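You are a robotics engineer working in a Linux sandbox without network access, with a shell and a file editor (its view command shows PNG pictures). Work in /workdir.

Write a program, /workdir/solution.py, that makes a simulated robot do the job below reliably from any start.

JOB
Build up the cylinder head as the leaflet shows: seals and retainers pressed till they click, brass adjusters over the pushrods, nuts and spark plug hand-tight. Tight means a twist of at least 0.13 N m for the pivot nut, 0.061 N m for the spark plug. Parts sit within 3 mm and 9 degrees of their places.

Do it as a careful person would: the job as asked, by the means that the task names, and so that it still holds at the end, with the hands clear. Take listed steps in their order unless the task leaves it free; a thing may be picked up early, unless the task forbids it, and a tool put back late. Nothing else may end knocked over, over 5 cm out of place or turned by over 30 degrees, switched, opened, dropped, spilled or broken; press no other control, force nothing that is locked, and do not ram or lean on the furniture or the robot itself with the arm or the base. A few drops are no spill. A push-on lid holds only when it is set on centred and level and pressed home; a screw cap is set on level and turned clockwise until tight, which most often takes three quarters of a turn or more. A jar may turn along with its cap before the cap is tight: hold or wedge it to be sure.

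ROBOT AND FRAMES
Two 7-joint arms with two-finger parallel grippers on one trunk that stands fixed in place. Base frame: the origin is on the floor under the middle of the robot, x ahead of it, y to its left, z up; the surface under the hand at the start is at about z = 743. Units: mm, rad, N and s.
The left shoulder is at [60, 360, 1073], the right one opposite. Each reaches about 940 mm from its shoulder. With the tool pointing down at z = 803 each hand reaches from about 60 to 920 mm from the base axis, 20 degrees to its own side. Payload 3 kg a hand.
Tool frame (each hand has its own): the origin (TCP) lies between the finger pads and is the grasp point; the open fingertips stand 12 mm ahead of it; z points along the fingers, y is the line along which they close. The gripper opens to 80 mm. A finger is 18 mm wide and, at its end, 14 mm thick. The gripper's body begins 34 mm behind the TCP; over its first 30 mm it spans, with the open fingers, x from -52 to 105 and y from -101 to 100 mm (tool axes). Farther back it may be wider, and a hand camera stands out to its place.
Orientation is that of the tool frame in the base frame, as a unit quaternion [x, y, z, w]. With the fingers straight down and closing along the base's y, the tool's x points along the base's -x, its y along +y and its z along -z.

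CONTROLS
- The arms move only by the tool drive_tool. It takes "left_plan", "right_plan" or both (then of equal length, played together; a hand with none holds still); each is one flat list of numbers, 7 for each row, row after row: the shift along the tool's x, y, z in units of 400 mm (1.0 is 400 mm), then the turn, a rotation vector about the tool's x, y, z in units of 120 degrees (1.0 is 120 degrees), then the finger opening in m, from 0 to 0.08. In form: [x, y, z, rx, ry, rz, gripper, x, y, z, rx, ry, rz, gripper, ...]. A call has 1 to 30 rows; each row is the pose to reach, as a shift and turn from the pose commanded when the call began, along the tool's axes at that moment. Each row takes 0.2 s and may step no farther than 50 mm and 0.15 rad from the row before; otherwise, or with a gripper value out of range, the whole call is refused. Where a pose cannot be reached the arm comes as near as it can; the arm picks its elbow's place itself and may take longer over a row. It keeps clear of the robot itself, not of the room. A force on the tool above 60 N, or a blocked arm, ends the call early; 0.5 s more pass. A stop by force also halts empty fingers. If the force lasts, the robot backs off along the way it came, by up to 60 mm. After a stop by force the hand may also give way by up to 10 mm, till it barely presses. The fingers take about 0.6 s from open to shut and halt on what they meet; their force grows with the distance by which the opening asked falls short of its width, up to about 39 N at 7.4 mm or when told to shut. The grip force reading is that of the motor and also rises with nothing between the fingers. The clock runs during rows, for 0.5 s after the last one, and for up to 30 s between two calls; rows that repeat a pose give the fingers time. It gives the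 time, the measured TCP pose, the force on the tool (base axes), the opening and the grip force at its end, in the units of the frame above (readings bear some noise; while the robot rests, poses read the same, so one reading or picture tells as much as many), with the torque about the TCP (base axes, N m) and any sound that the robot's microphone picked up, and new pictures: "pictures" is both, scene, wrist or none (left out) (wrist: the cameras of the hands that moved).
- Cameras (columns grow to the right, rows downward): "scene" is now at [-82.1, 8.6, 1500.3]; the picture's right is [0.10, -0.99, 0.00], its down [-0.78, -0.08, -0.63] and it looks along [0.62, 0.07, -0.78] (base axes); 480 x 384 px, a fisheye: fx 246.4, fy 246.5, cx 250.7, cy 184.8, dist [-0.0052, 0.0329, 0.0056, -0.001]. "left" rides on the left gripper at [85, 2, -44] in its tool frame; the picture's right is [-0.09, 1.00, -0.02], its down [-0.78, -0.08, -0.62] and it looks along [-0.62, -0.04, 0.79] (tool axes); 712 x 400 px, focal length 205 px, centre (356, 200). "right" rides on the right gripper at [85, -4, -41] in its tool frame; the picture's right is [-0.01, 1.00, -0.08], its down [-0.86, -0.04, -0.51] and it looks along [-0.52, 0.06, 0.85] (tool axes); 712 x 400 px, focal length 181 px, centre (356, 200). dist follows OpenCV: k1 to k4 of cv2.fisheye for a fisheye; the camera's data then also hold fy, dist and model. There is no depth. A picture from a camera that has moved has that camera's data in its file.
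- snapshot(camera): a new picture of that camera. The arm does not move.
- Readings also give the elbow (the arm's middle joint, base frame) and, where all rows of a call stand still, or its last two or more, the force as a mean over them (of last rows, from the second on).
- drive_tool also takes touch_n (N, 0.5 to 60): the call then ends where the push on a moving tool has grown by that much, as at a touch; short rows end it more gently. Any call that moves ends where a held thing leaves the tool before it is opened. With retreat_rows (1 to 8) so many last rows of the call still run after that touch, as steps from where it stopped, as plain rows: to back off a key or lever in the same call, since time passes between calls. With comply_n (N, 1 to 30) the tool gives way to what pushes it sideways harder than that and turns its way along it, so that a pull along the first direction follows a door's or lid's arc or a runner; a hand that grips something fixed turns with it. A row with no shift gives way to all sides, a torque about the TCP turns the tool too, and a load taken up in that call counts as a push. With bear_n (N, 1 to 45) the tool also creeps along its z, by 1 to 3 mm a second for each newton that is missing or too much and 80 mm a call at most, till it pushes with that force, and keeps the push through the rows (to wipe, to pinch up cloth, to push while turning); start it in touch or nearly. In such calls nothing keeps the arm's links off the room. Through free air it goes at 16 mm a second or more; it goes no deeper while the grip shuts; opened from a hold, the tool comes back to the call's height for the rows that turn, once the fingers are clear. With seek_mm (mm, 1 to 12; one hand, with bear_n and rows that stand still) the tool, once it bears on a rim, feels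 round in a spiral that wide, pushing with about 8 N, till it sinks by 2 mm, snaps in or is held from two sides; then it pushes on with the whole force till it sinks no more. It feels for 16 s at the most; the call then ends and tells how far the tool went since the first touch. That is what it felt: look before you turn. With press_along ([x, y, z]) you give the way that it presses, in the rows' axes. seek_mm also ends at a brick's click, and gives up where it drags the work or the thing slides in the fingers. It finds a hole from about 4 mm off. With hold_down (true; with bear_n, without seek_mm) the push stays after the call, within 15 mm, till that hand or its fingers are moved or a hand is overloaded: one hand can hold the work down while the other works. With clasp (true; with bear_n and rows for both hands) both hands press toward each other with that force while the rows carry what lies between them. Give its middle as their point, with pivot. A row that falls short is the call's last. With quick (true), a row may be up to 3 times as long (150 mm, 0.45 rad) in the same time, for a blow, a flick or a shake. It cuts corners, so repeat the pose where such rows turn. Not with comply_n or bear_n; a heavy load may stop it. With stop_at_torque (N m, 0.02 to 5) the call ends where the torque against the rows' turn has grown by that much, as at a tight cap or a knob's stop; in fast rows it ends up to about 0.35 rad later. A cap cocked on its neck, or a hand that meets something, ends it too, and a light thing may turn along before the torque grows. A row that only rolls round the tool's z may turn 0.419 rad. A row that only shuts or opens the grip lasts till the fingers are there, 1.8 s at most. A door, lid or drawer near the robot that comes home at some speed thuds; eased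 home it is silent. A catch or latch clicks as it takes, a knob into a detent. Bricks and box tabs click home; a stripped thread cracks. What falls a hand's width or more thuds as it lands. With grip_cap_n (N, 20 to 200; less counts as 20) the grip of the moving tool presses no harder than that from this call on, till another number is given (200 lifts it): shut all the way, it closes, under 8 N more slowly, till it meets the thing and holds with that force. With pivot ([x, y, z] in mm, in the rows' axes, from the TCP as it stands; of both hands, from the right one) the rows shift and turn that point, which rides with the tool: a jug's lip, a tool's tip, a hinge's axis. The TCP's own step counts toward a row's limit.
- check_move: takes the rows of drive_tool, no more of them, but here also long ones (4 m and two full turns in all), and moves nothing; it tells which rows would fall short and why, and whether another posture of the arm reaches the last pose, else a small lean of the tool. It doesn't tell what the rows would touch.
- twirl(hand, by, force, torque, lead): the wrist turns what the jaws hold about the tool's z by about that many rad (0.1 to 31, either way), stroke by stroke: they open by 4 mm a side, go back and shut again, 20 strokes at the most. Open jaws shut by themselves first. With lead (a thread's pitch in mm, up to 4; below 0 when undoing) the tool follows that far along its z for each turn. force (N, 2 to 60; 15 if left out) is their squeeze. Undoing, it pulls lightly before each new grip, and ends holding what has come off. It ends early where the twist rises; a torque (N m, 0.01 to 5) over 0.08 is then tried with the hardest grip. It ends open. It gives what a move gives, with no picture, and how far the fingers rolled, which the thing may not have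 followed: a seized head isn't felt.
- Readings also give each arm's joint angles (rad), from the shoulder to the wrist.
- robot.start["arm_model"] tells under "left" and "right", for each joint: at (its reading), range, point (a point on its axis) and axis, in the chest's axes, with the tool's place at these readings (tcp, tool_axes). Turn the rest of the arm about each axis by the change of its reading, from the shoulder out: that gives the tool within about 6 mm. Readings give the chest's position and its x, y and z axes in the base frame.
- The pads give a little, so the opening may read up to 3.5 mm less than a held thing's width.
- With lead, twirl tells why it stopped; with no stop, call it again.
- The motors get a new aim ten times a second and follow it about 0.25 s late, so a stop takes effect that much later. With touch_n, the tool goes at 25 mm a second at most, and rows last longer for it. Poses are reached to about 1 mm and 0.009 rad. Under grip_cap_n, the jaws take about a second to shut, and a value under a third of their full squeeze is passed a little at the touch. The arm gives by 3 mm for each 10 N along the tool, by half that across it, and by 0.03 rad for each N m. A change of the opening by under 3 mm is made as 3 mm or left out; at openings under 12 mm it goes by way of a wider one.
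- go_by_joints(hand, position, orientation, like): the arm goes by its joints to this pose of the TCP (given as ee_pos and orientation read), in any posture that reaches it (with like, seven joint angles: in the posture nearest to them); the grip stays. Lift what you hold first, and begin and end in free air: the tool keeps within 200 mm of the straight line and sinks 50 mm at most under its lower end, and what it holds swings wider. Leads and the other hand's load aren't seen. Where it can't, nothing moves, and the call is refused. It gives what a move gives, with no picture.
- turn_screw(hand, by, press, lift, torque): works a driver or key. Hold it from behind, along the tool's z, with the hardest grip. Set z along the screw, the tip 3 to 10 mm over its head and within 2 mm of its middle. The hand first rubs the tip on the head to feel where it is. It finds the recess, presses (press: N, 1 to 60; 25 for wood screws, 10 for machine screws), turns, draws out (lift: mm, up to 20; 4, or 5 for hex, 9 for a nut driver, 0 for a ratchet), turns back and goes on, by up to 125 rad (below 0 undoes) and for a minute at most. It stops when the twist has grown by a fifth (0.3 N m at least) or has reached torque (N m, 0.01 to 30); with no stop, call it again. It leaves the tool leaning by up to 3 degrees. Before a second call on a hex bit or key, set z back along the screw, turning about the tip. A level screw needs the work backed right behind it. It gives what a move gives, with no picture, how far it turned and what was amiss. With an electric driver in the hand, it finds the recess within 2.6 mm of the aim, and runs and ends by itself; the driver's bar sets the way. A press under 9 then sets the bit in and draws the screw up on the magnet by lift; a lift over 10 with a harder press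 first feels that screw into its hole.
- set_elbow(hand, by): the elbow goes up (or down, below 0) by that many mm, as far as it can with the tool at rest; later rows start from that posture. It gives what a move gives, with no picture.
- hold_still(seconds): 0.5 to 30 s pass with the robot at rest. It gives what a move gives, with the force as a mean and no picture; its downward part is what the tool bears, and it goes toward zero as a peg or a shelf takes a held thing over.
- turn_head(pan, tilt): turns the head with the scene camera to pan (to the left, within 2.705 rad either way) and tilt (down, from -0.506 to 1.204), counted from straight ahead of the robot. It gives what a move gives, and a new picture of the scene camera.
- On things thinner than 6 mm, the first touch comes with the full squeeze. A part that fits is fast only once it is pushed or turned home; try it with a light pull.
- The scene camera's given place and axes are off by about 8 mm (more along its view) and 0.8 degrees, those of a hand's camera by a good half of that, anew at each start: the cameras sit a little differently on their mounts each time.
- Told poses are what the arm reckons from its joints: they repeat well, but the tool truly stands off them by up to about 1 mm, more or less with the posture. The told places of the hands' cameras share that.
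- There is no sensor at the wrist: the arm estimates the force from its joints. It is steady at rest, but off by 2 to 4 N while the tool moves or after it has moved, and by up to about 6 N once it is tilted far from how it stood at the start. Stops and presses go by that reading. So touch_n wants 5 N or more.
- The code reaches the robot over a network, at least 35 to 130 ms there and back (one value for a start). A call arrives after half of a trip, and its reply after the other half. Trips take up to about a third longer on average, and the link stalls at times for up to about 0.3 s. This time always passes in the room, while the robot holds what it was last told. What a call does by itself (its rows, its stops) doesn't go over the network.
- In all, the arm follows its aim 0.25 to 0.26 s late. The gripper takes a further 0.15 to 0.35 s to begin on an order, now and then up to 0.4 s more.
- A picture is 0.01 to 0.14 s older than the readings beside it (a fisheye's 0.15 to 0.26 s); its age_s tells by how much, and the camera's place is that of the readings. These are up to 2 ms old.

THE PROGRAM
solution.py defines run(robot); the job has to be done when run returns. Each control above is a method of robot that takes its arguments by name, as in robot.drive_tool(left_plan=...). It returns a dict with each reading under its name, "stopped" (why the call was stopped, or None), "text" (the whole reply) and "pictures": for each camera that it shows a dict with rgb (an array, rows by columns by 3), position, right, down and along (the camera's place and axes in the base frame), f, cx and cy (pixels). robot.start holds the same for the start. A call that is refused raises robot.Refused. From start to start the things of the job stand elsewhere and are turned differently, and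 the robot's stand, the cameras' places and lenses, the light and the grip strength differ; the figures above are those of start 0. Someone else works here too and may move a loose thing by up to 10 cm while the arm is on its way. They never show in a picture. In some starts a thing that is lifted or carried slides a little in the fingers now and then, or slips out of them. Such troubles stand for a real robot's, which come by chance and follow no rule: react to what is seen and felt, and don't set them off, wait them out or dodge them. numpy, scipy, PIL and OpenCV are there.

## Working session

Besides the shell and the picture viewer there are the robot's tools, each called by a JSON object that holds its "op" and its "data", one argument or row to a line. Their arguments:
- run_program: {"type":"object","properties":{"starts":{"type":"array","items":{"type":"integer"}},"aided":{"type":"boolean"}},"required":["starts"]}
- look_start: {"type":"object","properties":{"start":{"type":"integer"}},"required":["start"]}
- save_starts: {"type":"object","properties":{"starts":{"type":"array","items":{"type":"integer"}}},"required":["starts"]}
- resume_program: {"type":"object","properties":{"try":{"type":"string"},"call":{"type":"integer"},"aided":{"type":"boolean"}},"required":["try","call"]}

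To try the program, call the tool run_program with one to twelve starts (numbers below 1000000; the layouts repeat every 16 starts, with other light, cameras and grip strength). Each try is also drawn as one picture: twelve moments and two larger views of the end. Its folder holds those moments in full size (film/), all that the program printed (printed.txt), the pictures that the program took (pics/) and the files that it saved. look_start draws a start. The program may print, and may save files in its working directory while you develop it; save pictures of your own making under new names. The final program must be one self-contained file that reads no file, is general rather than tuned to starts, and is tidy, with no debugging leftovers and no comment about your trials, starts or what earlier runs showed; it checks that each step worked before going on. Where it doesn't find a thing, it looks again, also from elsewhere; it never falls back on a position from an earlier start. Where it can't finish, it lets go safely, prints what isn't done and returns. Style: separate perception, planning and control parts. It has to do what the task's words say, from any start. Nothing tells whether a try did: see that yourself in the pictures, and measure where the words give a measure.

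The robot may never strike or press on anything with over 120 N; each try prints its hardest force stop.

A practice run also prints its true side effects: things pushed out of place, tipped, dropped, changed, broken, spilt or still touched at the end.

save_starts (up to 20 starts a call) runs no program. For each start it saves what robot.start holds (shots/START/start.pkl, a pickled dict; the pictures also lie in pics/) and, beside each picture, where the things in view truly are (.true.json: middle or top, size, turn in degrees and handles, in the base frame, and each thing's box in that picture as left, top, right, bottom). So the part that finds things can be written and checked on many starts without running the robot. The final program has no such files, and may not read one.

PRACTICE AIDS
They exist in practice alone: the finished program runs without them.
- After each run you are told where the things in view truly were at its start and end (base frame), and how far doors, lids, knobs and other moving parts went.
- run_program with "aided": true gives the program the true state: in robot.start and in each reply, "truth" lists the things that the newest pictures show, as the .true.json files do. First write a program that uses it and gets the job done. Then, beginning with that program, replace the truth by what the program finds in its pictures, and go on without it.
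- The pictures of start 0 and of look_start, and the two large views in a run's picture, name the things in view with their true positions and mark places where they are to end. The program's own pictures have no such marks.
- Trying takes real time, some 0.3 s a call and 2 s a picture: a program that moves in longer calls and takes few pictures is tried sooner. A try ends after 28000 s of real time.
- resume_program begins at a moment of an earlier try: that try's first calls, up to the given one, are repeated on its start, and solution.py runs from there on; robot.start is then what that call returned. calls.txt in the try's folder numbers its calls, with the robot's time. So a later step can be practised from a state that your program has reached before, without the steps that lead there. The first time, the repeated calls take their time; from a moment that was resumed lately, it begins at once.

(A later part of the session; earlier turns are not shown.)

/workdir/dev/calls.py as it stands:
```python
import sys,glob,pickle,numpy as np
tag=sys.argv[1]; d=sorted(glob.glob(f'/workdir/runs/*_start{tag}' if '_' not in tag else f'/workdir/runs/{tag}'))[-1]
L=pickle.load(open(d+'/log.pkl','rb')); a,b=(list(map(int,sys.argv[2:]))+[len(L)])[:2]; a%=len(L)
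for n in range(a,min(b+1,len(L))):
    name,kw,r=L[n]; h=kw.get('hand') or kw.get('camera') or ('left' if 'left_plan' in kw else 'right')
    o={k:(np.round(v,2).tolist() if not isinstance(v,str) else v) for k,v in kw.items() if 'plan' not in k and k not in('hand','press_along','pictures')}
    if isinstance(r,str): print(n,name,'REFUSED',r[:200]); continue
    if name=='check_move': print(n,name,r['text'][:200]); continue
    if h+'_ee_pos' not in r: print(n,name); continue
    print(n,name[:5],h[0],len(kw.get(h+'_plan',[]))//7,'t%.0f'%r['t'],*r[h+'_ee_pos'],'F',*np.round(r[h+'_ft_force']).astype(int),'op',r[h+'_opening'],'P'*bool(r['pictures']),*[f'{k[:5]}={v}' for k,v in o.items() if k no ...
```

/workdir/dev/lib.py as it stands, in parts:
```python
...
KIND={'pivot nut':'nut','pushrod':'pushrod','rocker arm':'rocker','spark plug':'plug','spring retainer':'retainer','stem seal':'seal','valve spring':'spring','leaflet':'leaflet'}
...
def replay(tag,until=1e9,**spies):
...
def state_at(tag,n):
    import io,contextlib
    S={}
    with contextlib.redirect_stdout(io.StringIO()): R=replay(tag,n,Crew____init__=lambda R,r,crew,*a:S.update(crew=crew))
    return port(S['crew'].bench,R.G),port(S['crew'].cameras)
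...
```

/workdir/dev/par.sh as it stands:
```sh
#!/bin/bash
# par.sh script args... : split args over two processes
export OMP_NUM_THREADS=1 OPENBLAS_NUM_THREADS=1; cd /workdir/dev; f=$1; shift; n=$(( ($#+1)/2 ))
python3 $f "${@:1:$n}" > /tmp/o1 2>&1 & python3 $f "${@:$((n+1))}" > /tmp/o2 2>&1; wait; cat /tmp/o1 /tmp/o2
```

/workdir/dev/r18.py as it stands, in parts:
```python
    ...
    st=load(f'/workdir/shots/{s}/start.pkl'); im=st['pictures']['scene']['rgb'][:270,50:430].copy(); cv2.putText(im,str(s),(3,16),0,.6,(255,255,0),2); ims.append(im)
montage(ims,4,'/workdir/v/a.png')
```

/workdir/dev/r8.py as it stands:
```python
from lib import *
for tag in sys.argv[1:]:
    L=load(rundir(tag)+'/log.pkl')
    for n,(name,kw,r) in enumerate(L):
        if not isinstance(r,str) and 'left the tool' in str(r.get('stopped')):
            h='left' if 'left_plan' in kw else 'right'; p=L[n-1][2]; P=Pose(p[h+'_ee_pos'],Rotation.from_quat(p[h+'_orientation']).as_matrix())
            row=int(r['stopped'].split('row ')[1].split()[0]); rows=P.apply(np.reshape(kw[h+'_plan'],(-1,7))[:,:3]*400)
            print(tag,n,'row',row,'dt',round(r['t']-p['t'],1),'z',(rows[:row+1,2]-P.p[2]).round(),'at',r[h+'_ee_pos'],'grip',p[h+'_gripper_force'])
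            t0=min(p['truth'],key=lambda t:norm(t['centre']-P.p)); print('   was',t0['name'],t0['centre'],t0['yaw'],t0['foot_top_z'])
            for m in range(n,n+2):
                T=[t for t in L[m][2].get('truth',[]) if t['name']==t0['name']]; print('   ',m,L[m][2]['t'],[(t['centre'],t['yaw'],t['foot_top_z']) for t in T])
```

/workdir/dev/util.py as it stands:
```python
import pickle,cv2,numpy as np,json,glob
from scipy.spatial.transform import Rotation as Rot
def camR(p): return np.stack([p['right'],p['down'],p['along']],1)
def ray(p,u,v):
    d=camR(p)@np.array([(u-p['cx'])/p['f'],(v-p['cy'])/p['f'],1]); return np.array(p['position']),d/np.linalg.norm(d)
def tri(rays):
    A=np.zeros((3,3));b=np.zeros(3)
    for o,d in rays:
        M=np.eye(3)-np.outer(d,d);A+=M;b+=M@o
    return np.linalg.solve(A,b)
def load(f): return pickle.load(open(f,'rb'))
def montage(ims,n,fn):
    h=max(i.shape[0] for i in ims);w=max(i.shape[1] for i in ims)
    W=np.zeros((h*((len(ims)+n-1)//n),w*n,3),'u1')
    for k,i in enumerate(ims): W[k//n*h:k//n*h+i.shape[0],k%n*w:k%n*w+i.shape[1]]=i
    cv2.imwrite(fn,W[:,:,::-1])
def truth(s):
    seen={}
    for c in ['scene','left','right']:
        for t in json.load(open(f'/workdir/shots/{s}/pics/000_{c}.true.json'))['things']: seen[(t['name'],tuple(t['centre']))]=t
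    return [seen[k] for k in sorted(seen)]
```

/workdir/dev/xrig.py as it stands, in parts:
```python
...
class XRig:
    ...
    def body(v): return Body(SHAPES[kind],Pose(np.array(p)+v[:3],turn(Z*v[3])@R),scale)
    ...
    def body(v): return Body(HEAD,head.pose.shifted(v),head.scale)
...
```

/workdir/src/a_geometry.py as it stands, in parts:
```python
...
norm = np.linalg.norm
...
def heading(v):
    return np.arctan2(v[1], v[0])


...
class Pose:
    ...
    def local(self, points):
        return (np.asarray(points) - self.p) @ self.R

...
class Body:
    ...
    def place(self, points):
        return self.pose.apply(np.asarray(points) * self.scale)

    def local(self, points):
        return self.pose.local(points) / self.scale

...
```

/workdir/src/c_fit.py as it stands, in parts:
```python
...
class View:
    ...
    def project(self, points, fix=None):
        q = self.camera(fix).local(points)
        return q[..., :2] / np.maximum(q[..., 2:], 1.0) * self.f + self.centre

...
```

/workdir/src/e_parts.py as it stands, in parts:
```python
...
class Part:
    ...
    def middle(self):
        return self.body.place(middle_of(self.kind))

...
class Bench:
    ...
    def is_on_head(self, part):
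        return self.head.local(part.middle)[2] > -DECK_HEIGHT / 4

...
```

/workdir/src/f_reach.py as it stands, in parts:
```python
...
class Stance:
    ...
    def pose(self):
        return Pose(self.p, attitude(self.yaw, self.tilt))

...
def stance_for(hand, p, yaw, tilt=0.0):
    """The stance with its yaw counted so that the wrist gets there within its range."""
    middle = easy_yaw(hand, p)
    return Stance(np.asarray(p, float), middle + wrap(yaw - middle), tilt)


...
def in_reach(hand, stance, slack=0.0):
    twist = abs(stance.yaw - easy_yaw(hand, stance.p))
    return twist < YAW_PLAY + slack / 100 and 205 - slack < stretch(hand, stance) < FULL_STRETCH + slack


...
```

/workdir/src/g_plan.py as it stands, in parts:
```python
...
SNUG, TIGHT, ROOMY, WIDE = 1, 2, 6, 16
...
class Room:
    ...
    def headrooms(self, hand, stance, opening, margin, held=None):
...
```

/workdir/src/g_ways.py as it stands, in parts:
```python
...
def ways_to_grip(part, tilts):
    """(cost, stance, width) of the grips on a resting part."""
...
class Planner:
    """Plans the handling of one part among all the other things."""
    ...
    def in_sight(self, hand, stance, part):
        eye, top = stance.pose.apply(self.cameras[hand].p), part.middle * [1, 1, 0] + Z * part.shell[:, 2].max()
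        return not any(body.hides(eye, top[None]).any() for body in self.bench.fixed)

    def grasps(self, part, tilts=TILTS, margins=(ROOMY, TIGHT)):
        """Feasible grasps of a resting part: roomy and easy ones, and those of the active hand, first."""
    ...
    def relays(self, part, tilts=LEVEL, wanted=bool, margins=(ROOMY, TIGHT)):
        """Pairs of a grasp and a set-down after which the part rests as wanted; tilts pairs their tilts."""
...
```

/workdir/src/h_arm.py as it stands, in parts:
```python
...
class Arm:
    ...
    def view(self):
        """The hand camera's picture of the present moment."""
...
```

{"op": "run_program", "data": {
  "starts": [92,95,81,85,88,89,91,83,53,76],
  "aided": true
}}

```text
start 92: the program ran to its end; ended at 304 s after 134 calls; force stops 0; side effects: none; picture: runs/021_start92/film.png
truly, at the start (base frame, mm): valve spring middle [567.0, 314.0, 747.0], turned 8.0 degrees; pushrod middle [778.0, -191.0, 784.0], turned 86.0 degrees; rocker arm middle [599.0, 3.0, 742.0], turned -74.0 degrees; valve spring middle [549.0, 115.0, 747.0], turned -170.0 degrees; pushrod middle [774.0, -243.0, 784.0], turned 86.0 degrees; rocker arm middle [626.0, -221.0, 742.0], turned -86.0 degrees; stem seal middle [719.0, 263.0, 738.0], turned 167.0 degrees; spring retainer middle [533.0, -258.0, 737.0], turned -56.0 degrees; pivot nut middle [600.0, 123.0, 739.0], turned 150.0 degrees; stem seal middle [594.0, 211.0, 738.0], turned -60.0 degrees; spring retainer middle [792.0, 403.0, 737.0], turned 117.0 degrees; pivot nut middle [783.0, -377.0, 739.0], turned 36.0 degrees; spark plug middle [518.0, -132.0, 743.0], turned -178.0 degrees
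truly, at the end (base frame, mm): valve spring middle [567.0, 314.0, 747.0], turned 8.0 degrees; pushrod middle [778.0, -191.0, 784.0], turned 86.0 degrees; rocker arm middle [599.0, 3.0, 742.0], turned -74.0 degrees; valve spring middle [549.0, 115.0, 747.0], turned -170.0 degrees; pushrod middle [774.0, -243.0, 784.0], turned 86.0 degrees; rocker arm middle [626.0, -221.0, 742.0], turned -86.0 degrees; stem seal middle [729.0, 56.0, 829.0], turned 166.0 degrees; spring retainer middle [533.0, -258.0, 737.0], turned -56.0 degrees; pivot nut middle [600.0, 123.0, 739.0], turned 150.0 degrees; stem seal middle [725.0, 9.0, 829.0], turned -50.0 degrees; spring retainer middle [792.0, 403.0, 737.0], turned 117.0 degrees; pivot nut middle [783.0, -377.0, 739.0], turned 36.0 degrees; spark plug middle [518.0, -132.0, 743.0], turned -178.0 degrees
FLIP
seal: it does not come fast; it may be upside down or cocked
seal: it lies where the hands cannot get at it
seal: it lies where the hands cannot get at it
seal: it lies where the hands cannot get at it
seal: it lies where the hands cannot get at it
seal: it lies where the hands cannot get at it
seal: it lies where the hands cannot get at it
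Stopped: Impasse('the seal could not be fitted')
Not done: seal, spring, spring, retainer, retainer, pushrod, pushrod, rocker, rocker, nut, nut, plug

start 95: the program ran to its end; ended at 647 s after 303 calls; force stops 0; side effects: none; picture: runs/021_start95/film.png
truly, at the start (base frame, mm): valve spring middle [449.0, -63.0, 757.0], turned -173.0 degrees; pushrod middle [641.0, -304.0, 791.0], turned 88.0 degrees; rocker arm middle [453.0, -138.0, 753.0], turned 79.0 degrees; valve spring middle [522.0, 91.0, 757.0], turned -81.0 degrees; pushrod middle [639.0, -352.0, 791.0], turned 88.0 degrees; rocker arm middle [668.0, 57.0, 753.0], turned -156.0 degrees; stem seal middle [410.0, 195.0, 750.0], turned -35.0 degrees; spring retainer middle [471.0, 291.0, 749.0], turned 172.0 degrees; pivot nut middle [395.0, 85.0, 751.0], turned 161.0 degrees; stem seal middle [496.0, -406.0, 750.0], turned 116.0 degrees; spring retainer middle [435.0, -189.0, 749.0], turned 86.0 degrees; pivot nut middle [556.0, 139.0, 751.0], turned -17.0 degrees; spark plug middle [450.0, -367.0, 754.0], turned -169.0 degrees
truly, at the end (base frame, mm): 
FLIP
seal: it does not come fast; it may be upside down or cocked
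seal: the seal is not where it was
seal: it is nowhere to be seen
seal: it is nowhere to be seen
seal: it is nowhere to be seen
seal: it is nowhere to be seen
seal: it is nowhere to be seen
seal: it is nowhere to be seen
Stopped: Impasse('the seal could not be fitted')
Not done: seal, spring, spring, retainer, retainer, pushrod, pushrod, rocker, rocker, nut, nut, plug

start 81: the program ran to its end; ended at 1876 s after 835 calls; force stops 0; side effects: none; picture: runs/021_start81/film.png
truly, at the start (base frame, mm): valve spring middle [364.0, 186.0, 749.0], turned -50.0 degrees; pushrod middle [546.0, -192.0, 786.0], turned 92.0 degrees; rocker arm middle [320.0, -147.0, 745.0], turned -171.0 degrees; valve spring middle [600.0, -12.0, 749.0], turned 30.0 degrees; pushrod middle [549.0, -244.0, 786.0], turned 92.0 degrees; rocker arm middle [283.0, 262.0, 745.0], turned -103.0 degrees; stem seal middle [471.0, -244.0, 741.0], turned 67.0 degrees; spring retainer middle [436.0, 257.0, 740.0], turned -80.0 degrees; pivot nut middle [469.0, -137.0, 742.0], turned -84.0 degrees; stem seal middle [500.0, 224.0, 741.0], turned 12.0 degrees; spring retainer middle [610.0, 69.0, 740.0], turned 47.0 degrees; pivot nut middle [707.0, 264.0, 742.0], turned 54.0 degrees; spark plug middle [623.0, -350.0, 746.0], turned -177.0 degrees; leaflet middle [740.0, -11.0, 859.0], turned -87.0 degrees
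truly, at the end (base frame, mm): valve spring middle [471.0, 2.0, 834.0], turned -58.0 degrees; pushrod middle [522.0, 50.0, 815.0], turned 106.0 degrees; rocker arm middle [320.0, -147.0, 745.0], turned -171.0 degrees; valve spring middle [469.0, 48.0, 834.0], turned 170.0 degrees; rocker arm middle [283.0, 262.0, 745.0], turned -103.0 degrees; spring retainer middle [469.0, 47.0, 853.0], turned -80.0 degrees; pivot nut middle [469.0, -137.0, 742.0], turned -84.0 degrees; spring retainer middle [471.0, 2.0, 853.0], turned 72.0 degrees; pivot nut middle [707.0, 264.0, 742.0], turned 54.0 degrees; spark plug middle [623.0, -350.0, 746.0], turned -177.0 degrees
DROP 4 seal: the seal slipped out of the fingers
DROP 4 spring: the spring slipped out of the fingers
DROP 9 retainer: the retainer slipped out of the fingers
retainer: the pushrod slipped out of the fingers
pushrod: the pushrod slipped out of the fingers
pushrod: the pushrod is not where it was
pushrod: it lies where the hands cannot get at it
pushrod: it lies where the hands cannot get at it
pushrod: it lies where the hands cannot get at it
pushrod: the pushrod is not where it was
pushrod: the pushrod slipped out of the fingers
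pushrod: it lies where the hands cannot get at it
pushrod: it lies where the hands cannot get at it
pushrod: it lies where the hands cannot get at it
pushrod: it is nowhere to be seen
pushrod: it lies where the hands cannot get at it
pushrod: it lies where the hands cannot get at it
pushrod: it lies where the hands cannot get at it
pushrod: it lies where the hands cannot get at it
Stopped: Impasse('the pushrod could not be fitted')
Not done: pushrod, rocker, rocker, nut, nut, plug

start 85: the program ran to its end; ended at 1647 s after 460 calls; force stops 0; side effects: none; picture: runs/021_start85/film.png
truly, at the start (base frame, mm): valve spring middle [543.0, -18.0, 750.0], turned 2.0 degrees; pushrod middle [706.0, -357.0, 784.0], turned 83.0 degrees; rocker arm middle [621.0, -346.0, 746.0], turned 66.0 degrees; valve spring middle [669.0, 123.0, 750.0], turned -71.0 degrees; pushrod middle [700.0, -405.0, 784.0], turned 83.0 degrees; rocker arm middle [502.0, -159.0, 746.0], turned 2.0 degrees; stem seal middle [547.0, -143.0, 742.0], turned 122.0 degrees; spring retainer middle [606.0, -283.0, 741.0], turned -19.0 degrees; pivot nut middle [647.0, -422.0, 743.0], turned 94.0 degrees; stem seal middle [577.0, 28.0, 742.0], turned 177.0 degrees; pivot nut middle [557.0, -272.0, 743.0], turned 111.0 degrees; spark plug middle [670.0, -246.0, 765.0], turned -44.0 degrees
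truly, at the end (base frame, mm): valve spring middle [670.0, -108.0, 829.0], turned 3.0 degrees; rocker arm middle [689.0, -153.0, 861.0], turned -97.0 degrees; valve spring middle [666.0, -150.0, 829.0], turned -112.0 degrees; rocker arm middle [695.0, -111.0, 861.0], turned -97.0 degrees; spring retainer middle [666.0, -150.0, 847.0], turned -105.0 degrees; pivot nut middle [696.0, -111.0, 869.0], turned -180.0 degrees; spring retainer middle [671.0, -108.0, 847.0], turned 48.0 degrees; pivot nut middle [690.0, -153.0, 869.0], turned 180.0 degrees; spark plug middle [684.0, -205.0, 838.0], turned 5.0 degrees
DROP 7 seal: the seal slipped out of the fingers
spring: the spring is not where it was
DROP 7 spring: the spring slipped out of the fingers
DROP 5 retainer: the retainer slipped out of the fingers
DROP 4 retainer: the pushrod slipped out of the fingers
retainer: the retainer is not where it was
pushrod: it lies where the hands cannot get at it
DROP 6 rocker: the rocker slipped out of the fingers
DROP 4 nut: the nut slipped out of the fingers
DROP 7 plug: the plug slipped out of the fingers
The cylinder head is built up.

start 88: the program ran to its end; ended at 1364 s after 373 calls; force stops 0; side effects: none; picture: runs/021_start88/film.png
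truly, at the start (base frame, mm): valve spring middle [679.0, 241.0, 750.0], turned -150.0 degrees; pushrod middle [769.0, -224.0, 784.0], turned 91.0 degrees; rocker arm middle [570.0, 185.0, 746.0], turned -14.0 degrees; valve spring middle [542.0, 294.0, 750.0], turned -80.0 degrees; pushrod middle [770.0, -272.0, 784.0], turned 91.0 degrees; rocker arm middle [580.0, -298.0, 746.0], turned -150.0 degrees; stem seal middle [607.0, -211.0, 742.0], turned -115.0 degrees; spring retainer middle [515.0, 78.0, 741.0], turned -88.0 degrees; pivot nut middle [581.0, -63.0, 743.0], turned 30.0 degrees; spring retainer middle [877.0, 277.0, 741.0], turned 174.0 degrees; pivot nut middle [623.0, 216.0, 743.0], turned -104.0 degrees; spark plug middle [692.0, -264.0, 747.0], turned -163.0 degrees
truly, at the end (base frame, mm): valve spring middle [699.0, 18.0, 829.0], turned -150.0 degrees; pushrod middle [748.0, 19.0, 811.0], turned 92.0 degrees; rocker arm middle [726.0, -24.0, 860.0], turned -89.0 degrees; valve spring middle [699.0, -24.0, 829.0], turned -67.0 degrees; pushrod middle [749.0, -23.0, 811.0], turned 92.0 degrees; rocker arm middle [723.0, 19.0, 860.0], turned -89.0 degrees; spring retainer middle [700.0, -24.0, 846.0], turned -88.0 degrees; pivot nut middle [725.0, -23.0, 869.0], turned -56.0 degrees; spring retainer middle [699.0, 18.0, 846.0], turned 175.0 degrees; pivot nut middle [724.0, 19.0, 869.0], turned 172.0 degrees; spark plug middle [726.0, -75.0, 837.0], turned 105.0 degrees
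DROP 9 seal: the seal slipped out of the fingers
DROP 8 spring: the spring slipped out of the fingers
DROP 7 retainer: the retainer slipped out of the fingers
DROP 7 rocker: the rocker slipped out of the fingers
DROP 5 nut: the nut slipped out of the fingers
DROP 4 plug: the plug slipped out of the fingers
The cylinder head is built up.

start 89: the program ran to its end; ended at 694 s after 280 calls; force stops 0; side effects: none; picture: runs/021_start89/film.png
truly, at the start (base frame, mm): valve spring middle [438.0, 129.0, 746.0], turned -169.0 degrees; pushrod middle [674.0, -56.0, 780.0], turned 92.0 degrees; rocker arm middle [424.0, 361.0, 742.0], turned 176.0 degrees; valve spring middle [395.0, 213.0, 746.0], turned 61.0 degrees; pushrod middle [703.0, -125.0, 780.0], turned 104.0 degrees; rocker arm middle [565.0, -117.0, 742.0], turned 43.0 degrees; stem seal middle [424.0, 67.0, 739.0], turned -8.0 degrees; spring retainer middle [745.0, -38.0, 738.0], turned -103.0 degrees; pivot nut middle [368.0, 152.0, 740.0], turned 64.0 degrees; stem seal middle [469.0, 479.0, 739.0], turned -58.0 degrees; spring retainer middle [449.0, 8.0, 738.0], turned 160.0 degrees; spark plug middle [490.0, -116.0, 744.0], turned -34.0 degrees; leaflet middle [846.0, 91.0, 859.0], turned -77.0 degrees
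truly, at the end (base frame, mm): valve spring middle [568.0, 141.0, 825.0], turned -162.0 degrees; pushrod middle [714.0, -47.0, 739.0], turned 103.0 degrees; rocker arm middle [424.0, 361.0, 742.0], turned 176.0 degrees; valve spring middle [578.0, 100.0, 825.0], turned 39.0 degrees; pushrod middle [616.0, 153.0, 807.0], turned -122.0 degrees; rocker arm middle [565.0, -117.0, 742.0], turned 43.0 degrees; spring retainer middle [568.0, 141.0, 842.0], turned 168.0 degrees; spring retainer middle [579.0, 100.0, 842.0], turned 137.0 degrees; spark plug middle [490.0, -116.0, 744.0], turned -34.0 degrees
DROP 7 seal: the seal slipped out of the fingers
the seal has slid in the fingers
DROP 5 spring: the spring slipped out of the fingers
spring: the spring is not where it was
DROP 8 retainer: the retainer slipped out of the fingers
retainer: the retainer slipped out of the fingers
DROP 4 pushrod: the pushrod slipped out of the fingers
pushrod: the grip missed
pushrod: the grip missed
pushrod: the grip missed
pushrod: the grip missed
pushrod: the grip missed
pushrod: the grip missed
pushrod: the grip missed
Stopped: Impasse('the pushrod could not be fitted')
Not done: pushrod, rocker, rocker, nut, nut, plug

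start 91: the program ran to its end; ended at 1519 s after 471 calls; force stops 0; side effects: none; picture: runs/021_start91/film.png
truly, at the start (base frame, mm): valve spring middle [538.0, 556.0, 749.0], turned 17.0 degrees; pushrod middle [723.0, 7.0, 786.0], turned 100.0 degrees; rocker arm middle [678.0, -43.0, 745.0], turned -157.0 degrees; valve spring middle [577.0, 323.0, 749.0], turned -177.0 degrees; pushrod middle [740.0, -68.0, 786.0], turned 100.0 degrees; rocker arm middle [511.0, 85.0, 745.0], turned 64.0 degrees; stem seal middle [456.0, 507.0, 741.0], turned 72.0 degrees; spring retainer middle [525.0, 408.0, 740.0], turned 169.0 degrees; pivot nut middle [675.0, 328.0, 742.0], turned -15.0 degrees; stem seal middle [496.0, -40.0, 741.0], turned -102.0 degrees; spring retainer middle [546.0, -62.0, 740.0], turned -117.0 degrees; pivot nut middle [498.0, 212.0, 742.0], turned 137.0 degrees; spark plug middle [837.0, -96.0, 746.0], turned 81.0 degrees
truly, at the end (base frame, mm): valve spring middle [631.0, 165.0, 835.0], turned -164.0 degrees; pushrod middle [678.0, 220.0, 815.0], turned 100.0 degrees; rocker arm middle [658.0, 170.0, 869.0], turned -80.0 degrees; valve spring middle [623.0, 211.0, 835.0], turned -137.0 degrees; pushrod middle [685.0, 175.0, 815.0], turned -154.0 degrees; rocker arm middle [650.0, 216.0, 869.0], turned -80.0 degrees; spring retainer middle [624.0, 211.0, 854.0], turned 169.0 degrees; pivot nut middle [650.0, 215.0, 878.0], turned 34.0 degrees; spring retainer middle [632.0, 166.0, 854.0], turned -117.0 degrees; pivot nut middle [658.0, 170.0, 878.0], turned 96.0 degrees; spark plug middle [668.0, 115.0, 844.0], turned -137.0 degrees; top tool cabinet drawer middle [80.0, -777.0, 848.0], slid to 0.0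 (shut 0.0, open 375.0)
truly, parts that move: top tool cabinet drawer slides from 0 (shut) to 375 (open) mm: 0 at the start, 0 to 0 on the way, 0 at the end
DROP 5 seal: the seal slipped out of the fingers
DROP 6 spring: the spring slipped out of the fingers
spring: the spring slipped out of the fingers
spring: the spring is not where it was
DROP 4 retainer: the retainer slipped out of the fingers
DROP 6 pushrod: the pushrod slipped out of the fingers
DROP 7 rocker: the rocker slipped out of the fingers
DROP 9 nut: the nut slipped out of the fingers
nut: the grip missed
nut: the grip missed
nut: the fingers met something
nut: it lies where the hands cannot get at it
nut: a move fell short (None)
nut: the nut is not where it was
plug: the grip missed
plug: the grip missed
DROP 4 plug: the plug slipped out of the fingers
The cylinder head is built up.

start 83: the program ran to its end; ended at 654 s after 282 calls; force stops 0; side effects: none; picture: runs/021_start83/film.png
truly, at the start (base frame, mm): valve spring middle [431.0, 25.0, 751.0], turned 43.0 degrees; pushrod middle [661.0, -319.0, 785.0], turned 86.0 degrees; rocker arm middle [449.0, -228.0, 747.0], turned -71.0 degrees; valve spring middle [602.0, 173.0, 751.0], turned -129.0 degrees; pushrod middle [658.0, -367.0, 785.0], turned 86.0 degrees; rocker arm middle [571.0, -440.0, 747.0], turned 58.0 degrees; stem seal middle [540.0, -293.0, 744.0], turned -17.0 degrees; spring retainer middle [465.0, 123.0, 742.0], turned 35.0 degrees; pivot nut middle [712.0, 8.0, 745.0], turned -126.0 degrees; stem seal middle [530.0, -38.0, 744.0], turned 169.0 degrees; spring retainer middle [573.0, -285.0, 742.0], turned -44.0 degrees; pivot nut middle [650.0, 146.0, 745.0], turned -71.0 degrees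; spark plug middle [516.0, -405.0, 748.0], turned 1.0 degrees; leaflet middle [864.0, -157.0, 864.0], turned -90.0 degrees
truly, at the end (base frame, mm): valve spring middle [431.0, 25.0, 751.0], turned 43.0 degrees; pushrod middle [661.0, -319.0, 785.0], turned 86.0 degrees; rocker arm middle [449.0, -228.0, 747.0], turned -71.0 degrees; valve spring middle [602.0, 173.0, 751.0], turned -129.0 degrees; pushrod middle [659.0, -367.0, 785.0], turned 80.0 degrees; rocker arm middle [571.0, -440.0, 747.0], turned 58.0 degrees; stem seal middle [610.0, -114.0, 826.0], turned -94.0 degrees; spring retainer middle [465.0, 123.0, 742.0], turned 35.0 degrees; pivot nut middle [712.0, 8.0, 745.0], turned -126.0 degrees; stem seal middle [613.0, -72.0, 826.0], turned 178.0 degrees; spring retainer middle [573.0, -285.0, 742.0], turned -44.0 degrees; pivot nut middle [650.0, 146.0, 745.0], turned -71.0 degrees; spark plug middle [516.0, -405.0, 748.0], turned 1.0 degrees
DROP 6 seal: the seal slipped out of the fingers
seal: it does not come fast; it may be upside down or cocked
seal: the seal is not where it was
seal: it is nowhere to be seen
seal: it is nowhere to be seen
seal: it is nowhere to be seen
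seal: it is nowhere to be seen
seal: it is nowhere to be seen
seal: it is nowhere to be seen
Stopped: Impasse('the seal could not be fitted')
Not done: seal, spring, spring, retainer, retainer, pushrod, pushrod, rocker, rocker, nut, nut, plug

start 53: the program ran to its end; ended at 647 s after 235 calls; force stops 0; side effects: none; picture: runs/021_start53/film.png
truly, at the start (base frame, mm): valve spring middle [543.0, -18.0, 750.0], turned 2.0 degrees; pushrod middle [706.0, -358.0, 784.0], turned 83.0 degrees; rocker arm middle [621.0, -346.0, 746.0], turned 66.0 degrees; valve spring middle [669.0, 123.0, 750.0], turned -71.0 degrees; pushrod middle [700.0, -405.0, 784.0], turned 83.0 degrees; rocker arm middle [502.0, -159.0, 746.0], turned 2.0 degrees; stem seal middle [547.0, -143.0, 742.0], turned 122.0 degrees; spring retainer middle [606.0, -284.0, 741.0], turned -19.0 degrees; pivot nut middle [647.0, -422.0, 743.0], turned 94.0 degrees; stem seal middle [577.0, 27.0, 742.0], turned 177.0 degrees; pivot nut middle [557.0, -272.0, 743.0], turned 111.0 degrees; spark plug middle [670.0, -247.0, 765.0], turned -44.0 degrees
truly, at the end (base frame, mm): valve spring middle [671.0, -108.0, 829.0], turned 3.0 degrees; pushrod middle [706.0, -358.0, 784.0], turned 83.0 degrees; rocker arm middle [621.0, -346.0, 746.0], turned 66.0 degrees; valve spring middle [666.0, -151.0, 829.0], turned -179.0 degrees; pushrod middle [755.0, -266.0, 740.0], turned 129.0 degrees; rocker arm middle [502.0, -159.0, 746.0], turned 2.0 degrees; spring retainer middle [671.0, -108.0, 847.0], turned -93.0 degrees; pivot nut middle [647.0, -422.0, 743.0], turned 94.0 degrees; pivot nut middle [557.0, -272.0, 743.0], turned 111.0 degrees; spark plug middle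 [670.0, -247.0, 765.0], turned -44.0 degrees
seal: the seal is not where it was
DROP 5 seal: the seal slipped out of the fingers
DROP 9 spring: the spring slipped out of the fingers
DROP 7 retainer: the retainer slipped out of the fingers
DROP 6 retainer: the pushrod slipped out of the fingers
retainer: it lies where the hands cannot get at it
retainer: it lies where the hands cannot get at it
retainer: it lies where the hands cannot get at it
retainer: it lies where the hands cannot get at it
retainer: it lies where the hands cannot get at it
retainer: it lies where the hands cannot get at it
Stopped: Impasse('the retainer could not be fitted')
Not done: retainer, pushrod, pushrod, rocker, rocker, nut, nut, plug

start 76: the program ran to its end; ended at 792 s after 337 calls; force stops 0; side effects: none; picture: runs/021_start76/film.png
truly, at the start (base frame, mm): valve spring middle [567.0, 314.0, 747.0], turned 8.0 degrees; pushrod middle [778.0, -191.0, 784.0], turned 86.0 degrees; rocker arm middle [599.0, 3.0, 742.0], turned -74.0 degrees; valve spring middle [549.0, 115.0, 747.0], turned -170.0 degrees; pushrod middle [774.0, -243.0, 784.0], turned 86.0 degrees; rocker arm middle [626.0, -221.0, 742.0], turned -86.0 degrees; stem seal middle [719.0, 263.0, 738.0], turned 167.0 degrees; spring retainer middle [533.0, -258.0, 737.0], turned -56.0 degrees; pivot nut middle [600.0, 123.0, 739.0], turned 150.0 degrees; stem seal middle [594.0, 211.0, 738.0], turned -60.0 degrees; spring retainer middle [792.0, 403.0, 737.0], turned 117.0 degrees; pivot nut middle [764.0, -352.0, 739.0], turned -60.0 degrees; spark plug middle [518.0, -132.0, 743.0], turned -178.0 degrees
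truly, at the end (base frame, mm): valve spring middle [567.0, 314.0, 747.0], turned 8.0 degrees; pushrod middle [778.0, -191.0, 784.0], turned 86.0 degrees; rocker arm middle [599.0, 3.0, 742.0], turned -74.0 degrees; valve spring middle [549.0, 115.0, 747.0], turned -170.0 degrees; pushrod middle [777.0, -242.0, 784.0], turned 78.0 degrees; rocker arm middle [626.0, -221.0, 742.0], turned -86.0 degrees; stem seal middle [729.0, 56.0, 829.0], turned 166.0 degrees; spring retainer middle [533.0, -258.0, 737.0], turned -56.0 degrees; pivot nut middle [600.0, 123.0, 739.0], turned 150.0 degrees; stem seal middle [725.0, 9.0, 829.0], turned -49.0 degrees; spring retainer middle [792.0, 403.0, 737.0], turned 117.0 degrees; pivot nut middle [764.0, -352.0, 739.0], turned -60.0 degrees; spark plug middle [518.0, -132.0, 743.0], turned -178.0 degrees
FLIP
seal: it does not come fast; it may be upside down or cocked
seal: the seal is not where it was
seal: it is nowhere to be seen
seal: it is nowhere to be seen
seal: it is nowhere to be seen
seal: it is nowhere to be seen
seal: it is nowhere to be seen
seal: it is nowhere to be seen
Stopped: Impasse('the seal could not be fitted')
Not done: seal, spring, spring, retainer, retainer, pushrod, pushrod, rocker, rocker, nut, nut, plug
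```

```bash
cd /workdir/dev && cat > r20.py <<'E'
from lib import *
b,cams=state_at('021_start92',132); pickle.dump((b,cams),open('/tmp/st92.pkl','wb'))
p=[p for p in b.loose if b.is_on_head(p)][0]; print(p.kind,b.head.local(p.middle),p.uprightness)
P=Planner(b,cams,p,'left')
for m in (ROOMY,TIGHT,SNUG,0):
    G=list(P.grasps(p,margins=[m])); print(m,len(G),Counter((g.hand,round(np.degrees(g.stance.tilt))) for g in G), bool(next(P.relays(p,margins=[m]),None)))
for cost,s,w in ways_to_grip(p,[0]):
    if cost==0 and round(np.degrees(s.yaw-P.facing))%30==0:
        s=stance_for('left',s.p,s.yaw,0); print(round(np.degrees(s.yaw-P.facing)),np.round(list(P.room.headrooms('left',s,w+9,1))),P.in_sight('left',s,p))
E
python3 r20.py; python3 calls.py 021_start89 -32 | cut -c1-150 | head -14
```

```text
249 check_move every row is in reach
250 drive r 6 t638 672.3 -57.8 867.8 F 0 1 0 op 24.0 P   
251 drive r 14 t641 672.5 -57.9 817.7 F 0 -1 1 op 24.0 P   
252 drive r 2 t643 672.5 -58.0 817.9 F -1 -1 1 op 0.0 P   
253 drive r 2 t644 672.5 -58.0 817.9 F -1 -1 1 op 24.0    
254 drive r 1 t645 672.5 -58.0 817.9 F -1 -1 1 op 24.0    
255 check_move every row is in reach
256 drive r 6 t649 672.9 -58.1 867.8 F 0 0 -1 op 24.0 P   
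257 drive r 14 t652 674.7 -57.7 816.9 F 0 0 0 op 24.0 P   
258 drive r 2 t653 674.7 -57.7 816.8 F 0 0 0 op 0.0 P   
259 drive r 2 t655 674.7 -57.7 816.9 F 0 0 0 op 24.0    
260 drive r 1 t656 674.7 -57.7 816.8 F 0 0 0 op 24.0    
261 check_move every row is in reach
262 drive r 6 t659 674.5 -58.1 868.3 F 0 -1 0 op 24.0 P   Traceback (most recent call last):
  File "/workdir/dev/r20.py", line 3, in <module>
    p=[p for p in b.loose if b.is_on_head(p)][0]; print(p.kind,b.head.local(p.middle),p.uprightness)
      ~~~~~~~~~~~~~~~~~~~~~~~~~~~~~~~~~~~~~~~^^^
IndexError: list index out of range
```

```bash
cd /workdir/dev && python3 r8.py 021_start81 | cut -c1-250; python3 - <<'E'
import pickle
L=pickle.load(open('/workdir/runs/021_start81/log.pkl','rb'))
last=None
for n,(name,kw,r) in enumerate(L):
    if isinstance(r,str): continue
    for t in r.get('truth',[]):
        if t['name']=='pushrod':
            k=tuple(t['centre'])
            last=last or set()
            if all(max(abs(a-b) for a,b in zip(k,o))>6 for o in last):
                last.add(k); print(n,k,t['yaw'],t['foot_top_z'])
E
```

```text
021_start81 177 row 17 dt 3.9 z [ 12.  36.  47.  47.  58.  78.  98. 109. 109. 109. 109. 108. 108. 108. 108. 108. 108.  95.] at [609.2, 43.1, 934.7] grip 56.2
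   was pushrod [548.0, -243.0, 786.0] 93.0 [740.0, 833.0]
    177 385.2 [([546.0, -192.0, 786.0], 92.0, [740.0, 833.0]), ([629.0, 93.0, 744.0], 172.0, [736.0, 752.0])]
    178 386.9 [([546.0, -192.0, 786.0], 92.0, [740.0, 833.0]), ([630.0, 93.0, 738.0], 173.0, [735.0, 742.0])]
021_start81 241 row 4 dt 1.6 z [12. 36. 47. 47. 47.] at [548.8, -185.3, 872.9] grip 56.2
   was pushrod [547.0, -193.0, 786.0] 94.0 [740.0, 833.0]
    241 521.7 [([547.0, -193.0, 786.0], 98.0, [740.0, 833.0]), ([630.0, 93.0, 738.0], 173.0, [735.0, 742.0])]
    242 527.2 [([547.0, -192.0, 786.0], 98.0, [740.0, 833.0]), ([630.0, 93.0, 738.0], 173.0, [735.0, 742.0])]
021_start81 671 row 4 dt 1.3 z [12. 36. 47. 47. 47.] at [546.7, -182.3, 873.1] grip 55.7
   was pushrod [547.0, -191.0, 786.0] 105.0 [740.0, 833.0]
    671 1472.8 [([549.0, -193.0, 786.0], 94.0, [739.0, 833.0]), ([573.0, 122.0, 738.0], -177.0, [735.0, 742.0])]
    672 1478.1 [([549.0, -193.0, 786.0], 94.0, [739.0, 833.0]), ([573.0, 122.0, 738.0], -177.0, [735.0, 742.0])]
0 (546.0, -192.0, 786.0) 92.0 [740.0, 833.0]
0 (549.0, -244.0, 786.0) 92.0 [740.0, 833.0]
177 (629.0, 93.0, 744.0) 172.0 [736.0, 752.0]
187 (607.0, 53.0, 814.0) 81.0 [767.0, 860.0]
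188 (608.0, 64.0, 815.0) 80.0 [769.0, 862.0]
189 (608.0, 64.0, 785.0) 80.0 [738.0, 831.0]
190 (607.0, 83.0, 784.0) 80.0 [738.0, 831.0]
191 (607.0, 83.0, 815.0) 80.0 [768.0, 861.0]
194 (610.0, 98.0, 785.0) 95.0 [739.0, 832.0]
195 (609.0, 98.0, 816.0) 95.0 [769.0, 862.0]
196 (616.0, 91.0, 815.0) 95.0 [769.0, 862.0]
197 (616.0, 91.0, 785.0) 95.0 [739.0, 832.0]
198 (615.0, 111.0, 785.0) 95.0 [739.0, 832.0]
199 (615.0, 111.0, 814.0) 95.0 [768.0, 861.0]
200 (625.0, 141.0, 815.0) 95.0 [769.0, 862.0]
201 (625.0, 140.0, 785.0) 95.0 [738.0, 831.0]
202 (616.0, 123.0, 784.0) 95.0 [738.0, 831.0]
203 (616.0, 123.0, 815.0) 95.0 [769.0, 862.0]
212 (547.0, -192.0, 827.0) 93.0 [780.0, 873.0]
255 (634.0, 71.0, 816.0) 103.0 [769.0, 862.0]
257 (638.0, 71.0, 786.0) 103.0 [739.0, 832.0]
258 (632.0, 89.0, 786.0) 104.0 [739.0, 832.0]
259 (632.0, 89.0, 815.0) 105.0 [769.0, 861.0]
262 (622.0, 96.0, 738.0) 169.0 [735.0, 742.0]
264 (624.0, 55.0, 815.0) 108.0 [769.0, 862.0]
265 (624.0, 55.0, 785.0) 108.0 [738.0, 831.0]
266 (623.0, 74.0, 784.0) 108.0 [738.0, 831.0]
267 (623.0, 74.0, 816.0) 108.0 [769.0, 862.0]
352 (620.0, 65.0, 816.0) 93.0 [769.0, 862.0]
353 (620.0, 66.0, 785.0) 93.0 [738.0, 831.0]
358 (614.0, 99.0, 738.0) 163.0 [735.0, 742.0]
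360 (616.0, 72.0, 816.0) 93.0 [769.0, 862.0]
365 (613.0, 75.0, 785.0) 93.0 [739.0, 832.0]
370 (607.0, 103.0, 738.0) 157.0 [735.0, 742.0]
378 (604.0, 105.0, 785.0) 108.0 [739.0, 832.0]
378 (599.0, 108.0, 738.0) 153.0 [735.0, 742.0]
379 (604.0, 105.0, 815.0) 108.0 [769.0, 862.0]
380 (600.0, 89.0, 816.0) 108.0 [769.0, 862.0]
381 (600.0, 90.0, 785.0) 108.0 [738.0, 831.0]
384 (586.0, 71.0, 816.0) 93.0 [769.0, 862.0]
385 (586.0, 72.0, 785.0) 93.0 [739.0, 832.0]
386 (590.0, 90.0, 785.0) 93.0 [739.0, 831.0]
387 (590.0, 91.0, 815.0) 93.0 [768.0, 861.0]
398 (595.0, 112.0, 785.0) 108.0 [738.0, 831.0]
398 (590.0, 117.0, 738.0) 160.0 [735.0, 742.0]
399 (595.0, 112.0, 815.0) 108.0 [768.0, 861.0]
408 (586.0, 122.0, 814.0) 108.0 [768.0, 861.0]
409 (586.0, 122.0, 788.0) 108.0 [741.0, 834.0]
410 (590.0, 140.0, 790.0) 108.0 [743.0, 836.0]
411 (589.0, 141.0, 814.0) 108.0 [768.0, 860.0]
594 (547.0, -189.0, 815.0) 106.0 [769.0, 861.0]
603 (595.0, 132.0, 815.0) 107.0 [769.0, 862.0]
618 (583.0, 120.0, 738.0) 170.0 [735.0, 742.0]
646 (579.0, 139.0, 788.0) 108.0 [741.0, 834.0]
647 (579.0, 139.0, 815.0) 108.0 [769.0, 862.0]
648 (579.0, 120.0, 816.0) 108.0 [769.0, 862.0]
653 (574.0, 121.0, 738.0) -178.0 [735.0, 742.0]
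656 (575.0, 132.0, 816.0) 108.0 [769.0, 862.0]
657 (576.0, 132.0, 788.0) 108.0 [741.0, 834.0]
658 (574.0, 151.0, 788.0) 108.0 [741.0, 834.0]
659 (574.0, 151.0, 815.0) 108.0 [769.0, 862.0]
702 (521.0, 50.0, 891.0) 103.0 [844.0, 937.0]
703 (521.0, 50.0, 877.0) 103.0 [830.0, 924.0]
706 (523.0, 50.0, 815.0) 106.0 [768.0, 862.0]
```

```bash
cd /workdir/dev && python3 calls.py 021_start92 -6 | cut -c1-150; sed -i "s/'021_start92',132/'021_start92',133/" r20.py; python3 r20.py
```

```text
129 drive l 1 t268 725.2 8.8 847.1 F -5 6 48 op 10.1    
130 drive l 1 t268 725.1 8.9 847.1 F -6 5 52 op 10.1    
131 drive l 3 t270 725.3 8.8 847.4 F 0 2 1 op 10.1    
132 drive l 5 t271 724.8 8.7 905.2 F -1 0 0 op 10.1    
133 drive l 3 t272 724.9 9.8 905.4 F 0 2 0 op 50.0 P   
134 drive l 19 t304 328.8 539.4 1109.1 F -2 1 1 op 50.0    
seal [-26.   -22.     9.65] -1.0
6 0 Counter() False
2 0 Counter() False
1 0 Counter() False
0 0 Counter() False
```

```bash
cd /workdir/dev && cat > r21.py <<'E'
from lib import *
b,cams=load('/tmp/st92.pkl')
p=[p for p in b.loose if b.is_on_head(p)][0]; print(p.kind,b.head.local(p.middle),p.uprightness,b.head.scale)
P=Planner(b,cams,p,'left')
W=list(ways_to_grip(p,[0])); print(len(W),sorted({round(c,2) for c,_,_ in W}))
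for cost,s,w in W:
    if cost<0.01:
        s=stance_for('left',s.p,s.yaw,0); print(round(np.degrees(s.yaw-P.facing)),np.round(list(P.room.headrooms('left',s,w+9,1))),P.in_sight('left',s,p),in_reach('left',s),end=' | ')
E
python3 r21.py
```

```text
seal [-26.   -22.     9.65] -1.0 1.0576791357269977
108 [np.float64(0.0), np.float64(1.33)]
-171 [  6.  13.  10. 112.] False True | 9 [  6.  54.   2. 112.] False True | -161 [  6.  20.  10. 112.] False True | 19 [  6.  54.   2. 112.] False True | -151 [  6.  10.   0. 112.] False True | 29 [  6.  24.   0. 112.] False True | -141 [  6.  10.  -8. 112.] False True | 39 [  6.   5.  -8. 112.] False True | -131 [  6.  32.  -8. 112.] False True | 49 [  6.   5.  -8. 112.] False True | -121 [-35.  51.  -8. 112.] False True | 59 [-35.  37.  -8. 112.] False True | -111 [-50.  11.  -8. 112.] False True | 69 [-50.  20.  -8. 112.] False True | -101 [-50.   0.  -8. 112.] False True | 79 [-50.  39.  -8. 112.] False True | -91 [-50.   0.  -8. 112.] False True | 89 [-50.  10.  -8. 112.] False False | -81 [-50.  10.  -8. 112.] False True | 99 [-50.   0.  -8. 112.] False False | -71 [-50.  48.  -8. 112.] False True | 109 [-50.   0.  -8. 112.] False False | -61 [-35.  47.  -8. 112.] False True | -241 [-35.  15.  -8. 112.] False False | -51 [ -7.  -8.  -8. 112.] False True | -231 [ -7.  -4.  -8. 112.] False False | -41 [ 12.   0.  -8. 112.] False True | -221 [ 12.  16.  -8. 112.] False True | -31 [ 12.  26.  -8. 112.] False True | -211 [ 12.   0.  -8. 112.] False True | -21 [  6.  10.  -8. 112.] False True | -201 [  6.  11.  -8. 112.] False True | -11 [  6.  -8.  -8. 112.] False True | -191 [  6.  31.  -8. 112.] False True | -1 [  6.  35.   2. 112.] False True | -181 [  6.  39.  10. 112.] False True | 
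```

```bash
cd /workdir/dev && cat > r22.py <<'E'
from lib import *
import io,contextlib
for tag in sys.argv[1:]:
    out=[]
    def on_r(R,r,views,body,prior,reaches,others=()):
        if body.solids is R.G['SHAPES']['pushrod'] and body.pose.R[2,2]>.9 and prior[0]>=1 and prior!=(1,1,.8):
            T=[t for e in R.log[max(R.n-14*(len(views)>3)-3,0):R.n+1] if not isinstance(e[2],str) for t in e[2].get('truth',[]) if t['name']=='pushrod']
            d=min([norm(t['centre']-r[1].place([0,0,45])) for t in T]+[99])
            if d<5 or r[0]>.28: out.append('%d:%dv %.2f%s'%(R.n,len(views),r[0],'' if d<5 else 'F'))
    with contextlib.redirect_stdout(io.StringIO()): replay(tag,refit=on_r)
    print(tag,', '.join(out))
E
./par.sh r22.py 021_start89 021_start53 021_start91 021_start85 021_start88 019_start87
```

```text
021_start89 15:6v 0.59, 15:6v 0.48, 175:1v 0.75, 183:2v 0.47, 183:2v 0.33F, 185:1v 0.54, 224:1v 0.40F, 244:1v 0.39F, 250:1v 0.39F, 256:1v 0.42F, 262:1v 0.39F, 268:1v 0.40F, 274:1v 0.36F
021_start53 15:6v 0.70, 15:6v 0.64, 153:1v 0.68, 160:3v 0.29F, 160:3v 0.46
021_start91 15:6v 0.55, 15:6v 0.53, 185:1v 0.77, 192:3v 0.71, 192:3v 0.29F, 194:1v 0.70
021_start85 15:6v 0.62, 15:6v 0.52, 135:1v 0.79, 142:3v 0.67, 144:1v 0.73, 195:1v 0.66, 220:1v 0.79, 232:1v 0.72, 247:1v 0.76
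021_start88 15:6v 0.42, 15:6v 0.42, 190:1v 0.35, 201:1v 0.42
019_start87 15:6v 0.53, 15:6v 0.49, 217:1v 0.63, 241:6v 0.50, 245:1v 0.58
```

```bash
cd /workdir/dev && cat > r23.py <<'E'
from lib import *
import io,contextlib
tag=sys.argv[1]; kinds=sys.argv[2:]; out=[]; ims=[]
def on_s(R,r,view,part,bench):
    if part.kind in kinds:
        T=[t for t in R.log[R.n][2].get('truth',[]) if KIND.get(t['name'])==part.kind]; t=min(T,key=lambda t:norm(t['centre']-part.middle)) if T else None
        h=view.hand; nx=R.log[R.n+2][2]
        out.append(f"{R.n} {part.kind} bel up{part.uprightness:.0f} {part.middle.round()} seen {r and (round(r.uprightness),r.middle.round(),round(np.degrees(heading(r.level_axis))))} true {t and (t['centre'],t['yaw'],t['foot_top_z'])} tool yaw {np.degrees(heading(view.tool.R[:,1]))-90:.0f} tilt {np.degrees(np.arccos(-view.tool.R[2,2])):.0f} then op {nx.get(h+'_opening')}")
        c=view.project(part.middle); im=cv2.resize(cv2.getRectSubPix(view.rgb,(150,150),tuple(c)),(300,300),interpolation=cv2.INTER_CUBIC)[::-1,::-1].copy(); cv2.putText(im,str(R.n),(3,16),0,.55,(255,0,0),1); ims.append(im)
with contextlib.redirect_stdout(io.StringIO()): replay(tag,sighted=on_s)
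print('\n'.join(out)); montage(ims,5,'/workdir/v/a.png')
E
python3 r23.py 021_start91 nut plug
```

```text
287 nut bel up1 [498. 213. 743.] seen (1, array([499., 212., 743.]), -13) true ([498.0, 212.0, 742.0], 137.0, [735.0, 749.0]) tool yaw -10 tilt 0 then op 13.9
297 nut bel up1 [675. 328. 743.] seen (1, array([675., 328., 743.]), 14) true ([675.0, 328.0, 742.0], -15.0, [735.0, 749.0]) tool yaw -108 tilt 0 then op 13.9
323 nut bel up0 [747. 159. 762.] seen (0, array([742., 154., 762.]), 105) true ([538.0, 214.0, 742.0], 144.0, [735.0, 749.0]) tool yaw 14 tilt 18 then op 0.0
329 nut bel up0 [741. 155. 763.] seen (0, array([746., 156., 763.]), 101) true ([538.0, 214.0, 742.0], 144.0, [735.0, 749.0]) tool yaw 15 tilt 18 then op 0.0
335 nut bel up0 [746. 156. 763.] seen (0, array([739., 158., 763.]), 105) true ([538.0, 214.0, 742.0], 144.0, [735.0, 749.0]) tool yaw 21 tilt 24 then op 22.1
361 nut bel up0 [700. 291. 762.] seen None true ([650.0, 215.0, 878.0], 34.0, [871.0, 885.0]) tool yaw 40 tilt 18 then op 79.9
382 nut bel up1 [538. 214. 743.] seen (1, array([538., 214., 743.]), -5) true ([538.0, 214.0, 742.0], 144.0, [735.0, 749.0]) tool yaw -7 tilt 18 then op 13.7
413 plug bel up0 [837. -96. 746.] seen (0, array([837., -92., 746.]), 80) true ([837.0, -96.0, 746.0], 81.0, [735.0, 757.0]) tool yaw 79 tilt 18 then op 19.0
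419 plug bel up0 [838. -92. 746.] seen (0, array([838., -91., 746.]), 81) true ([837.0, -96.0, 746.0], 81.0, [735.0, 757.0]) tool yaw 80 tilt 18 then op 19.0
425 plug bel up0 [838. -91. 746.] seen (0, array([835., -95., 745.]), 81) true ([837.0, -96.0, 746.0], 82.0, [735.0, 757.0]) tool yaw -189 tilt 18 then op 71.5
436 plug bel up0 [526.   8. 747.] seen (0, array([523.,   7., 746.]), -80) true ([523.0, 8.0, 746.0], -80.0, [735.0, 757.0]) tool yaw -80 tilt 38 then op 11.3
446 plug bel up0 [503. -12. 746.] seen (0, array([503., -12., 746.]), -72) true ([503.0, -11.0, 746.0], -162.0, [730.0, 762.0]) tool yaw -72 tilt 38 then op 11.3
```

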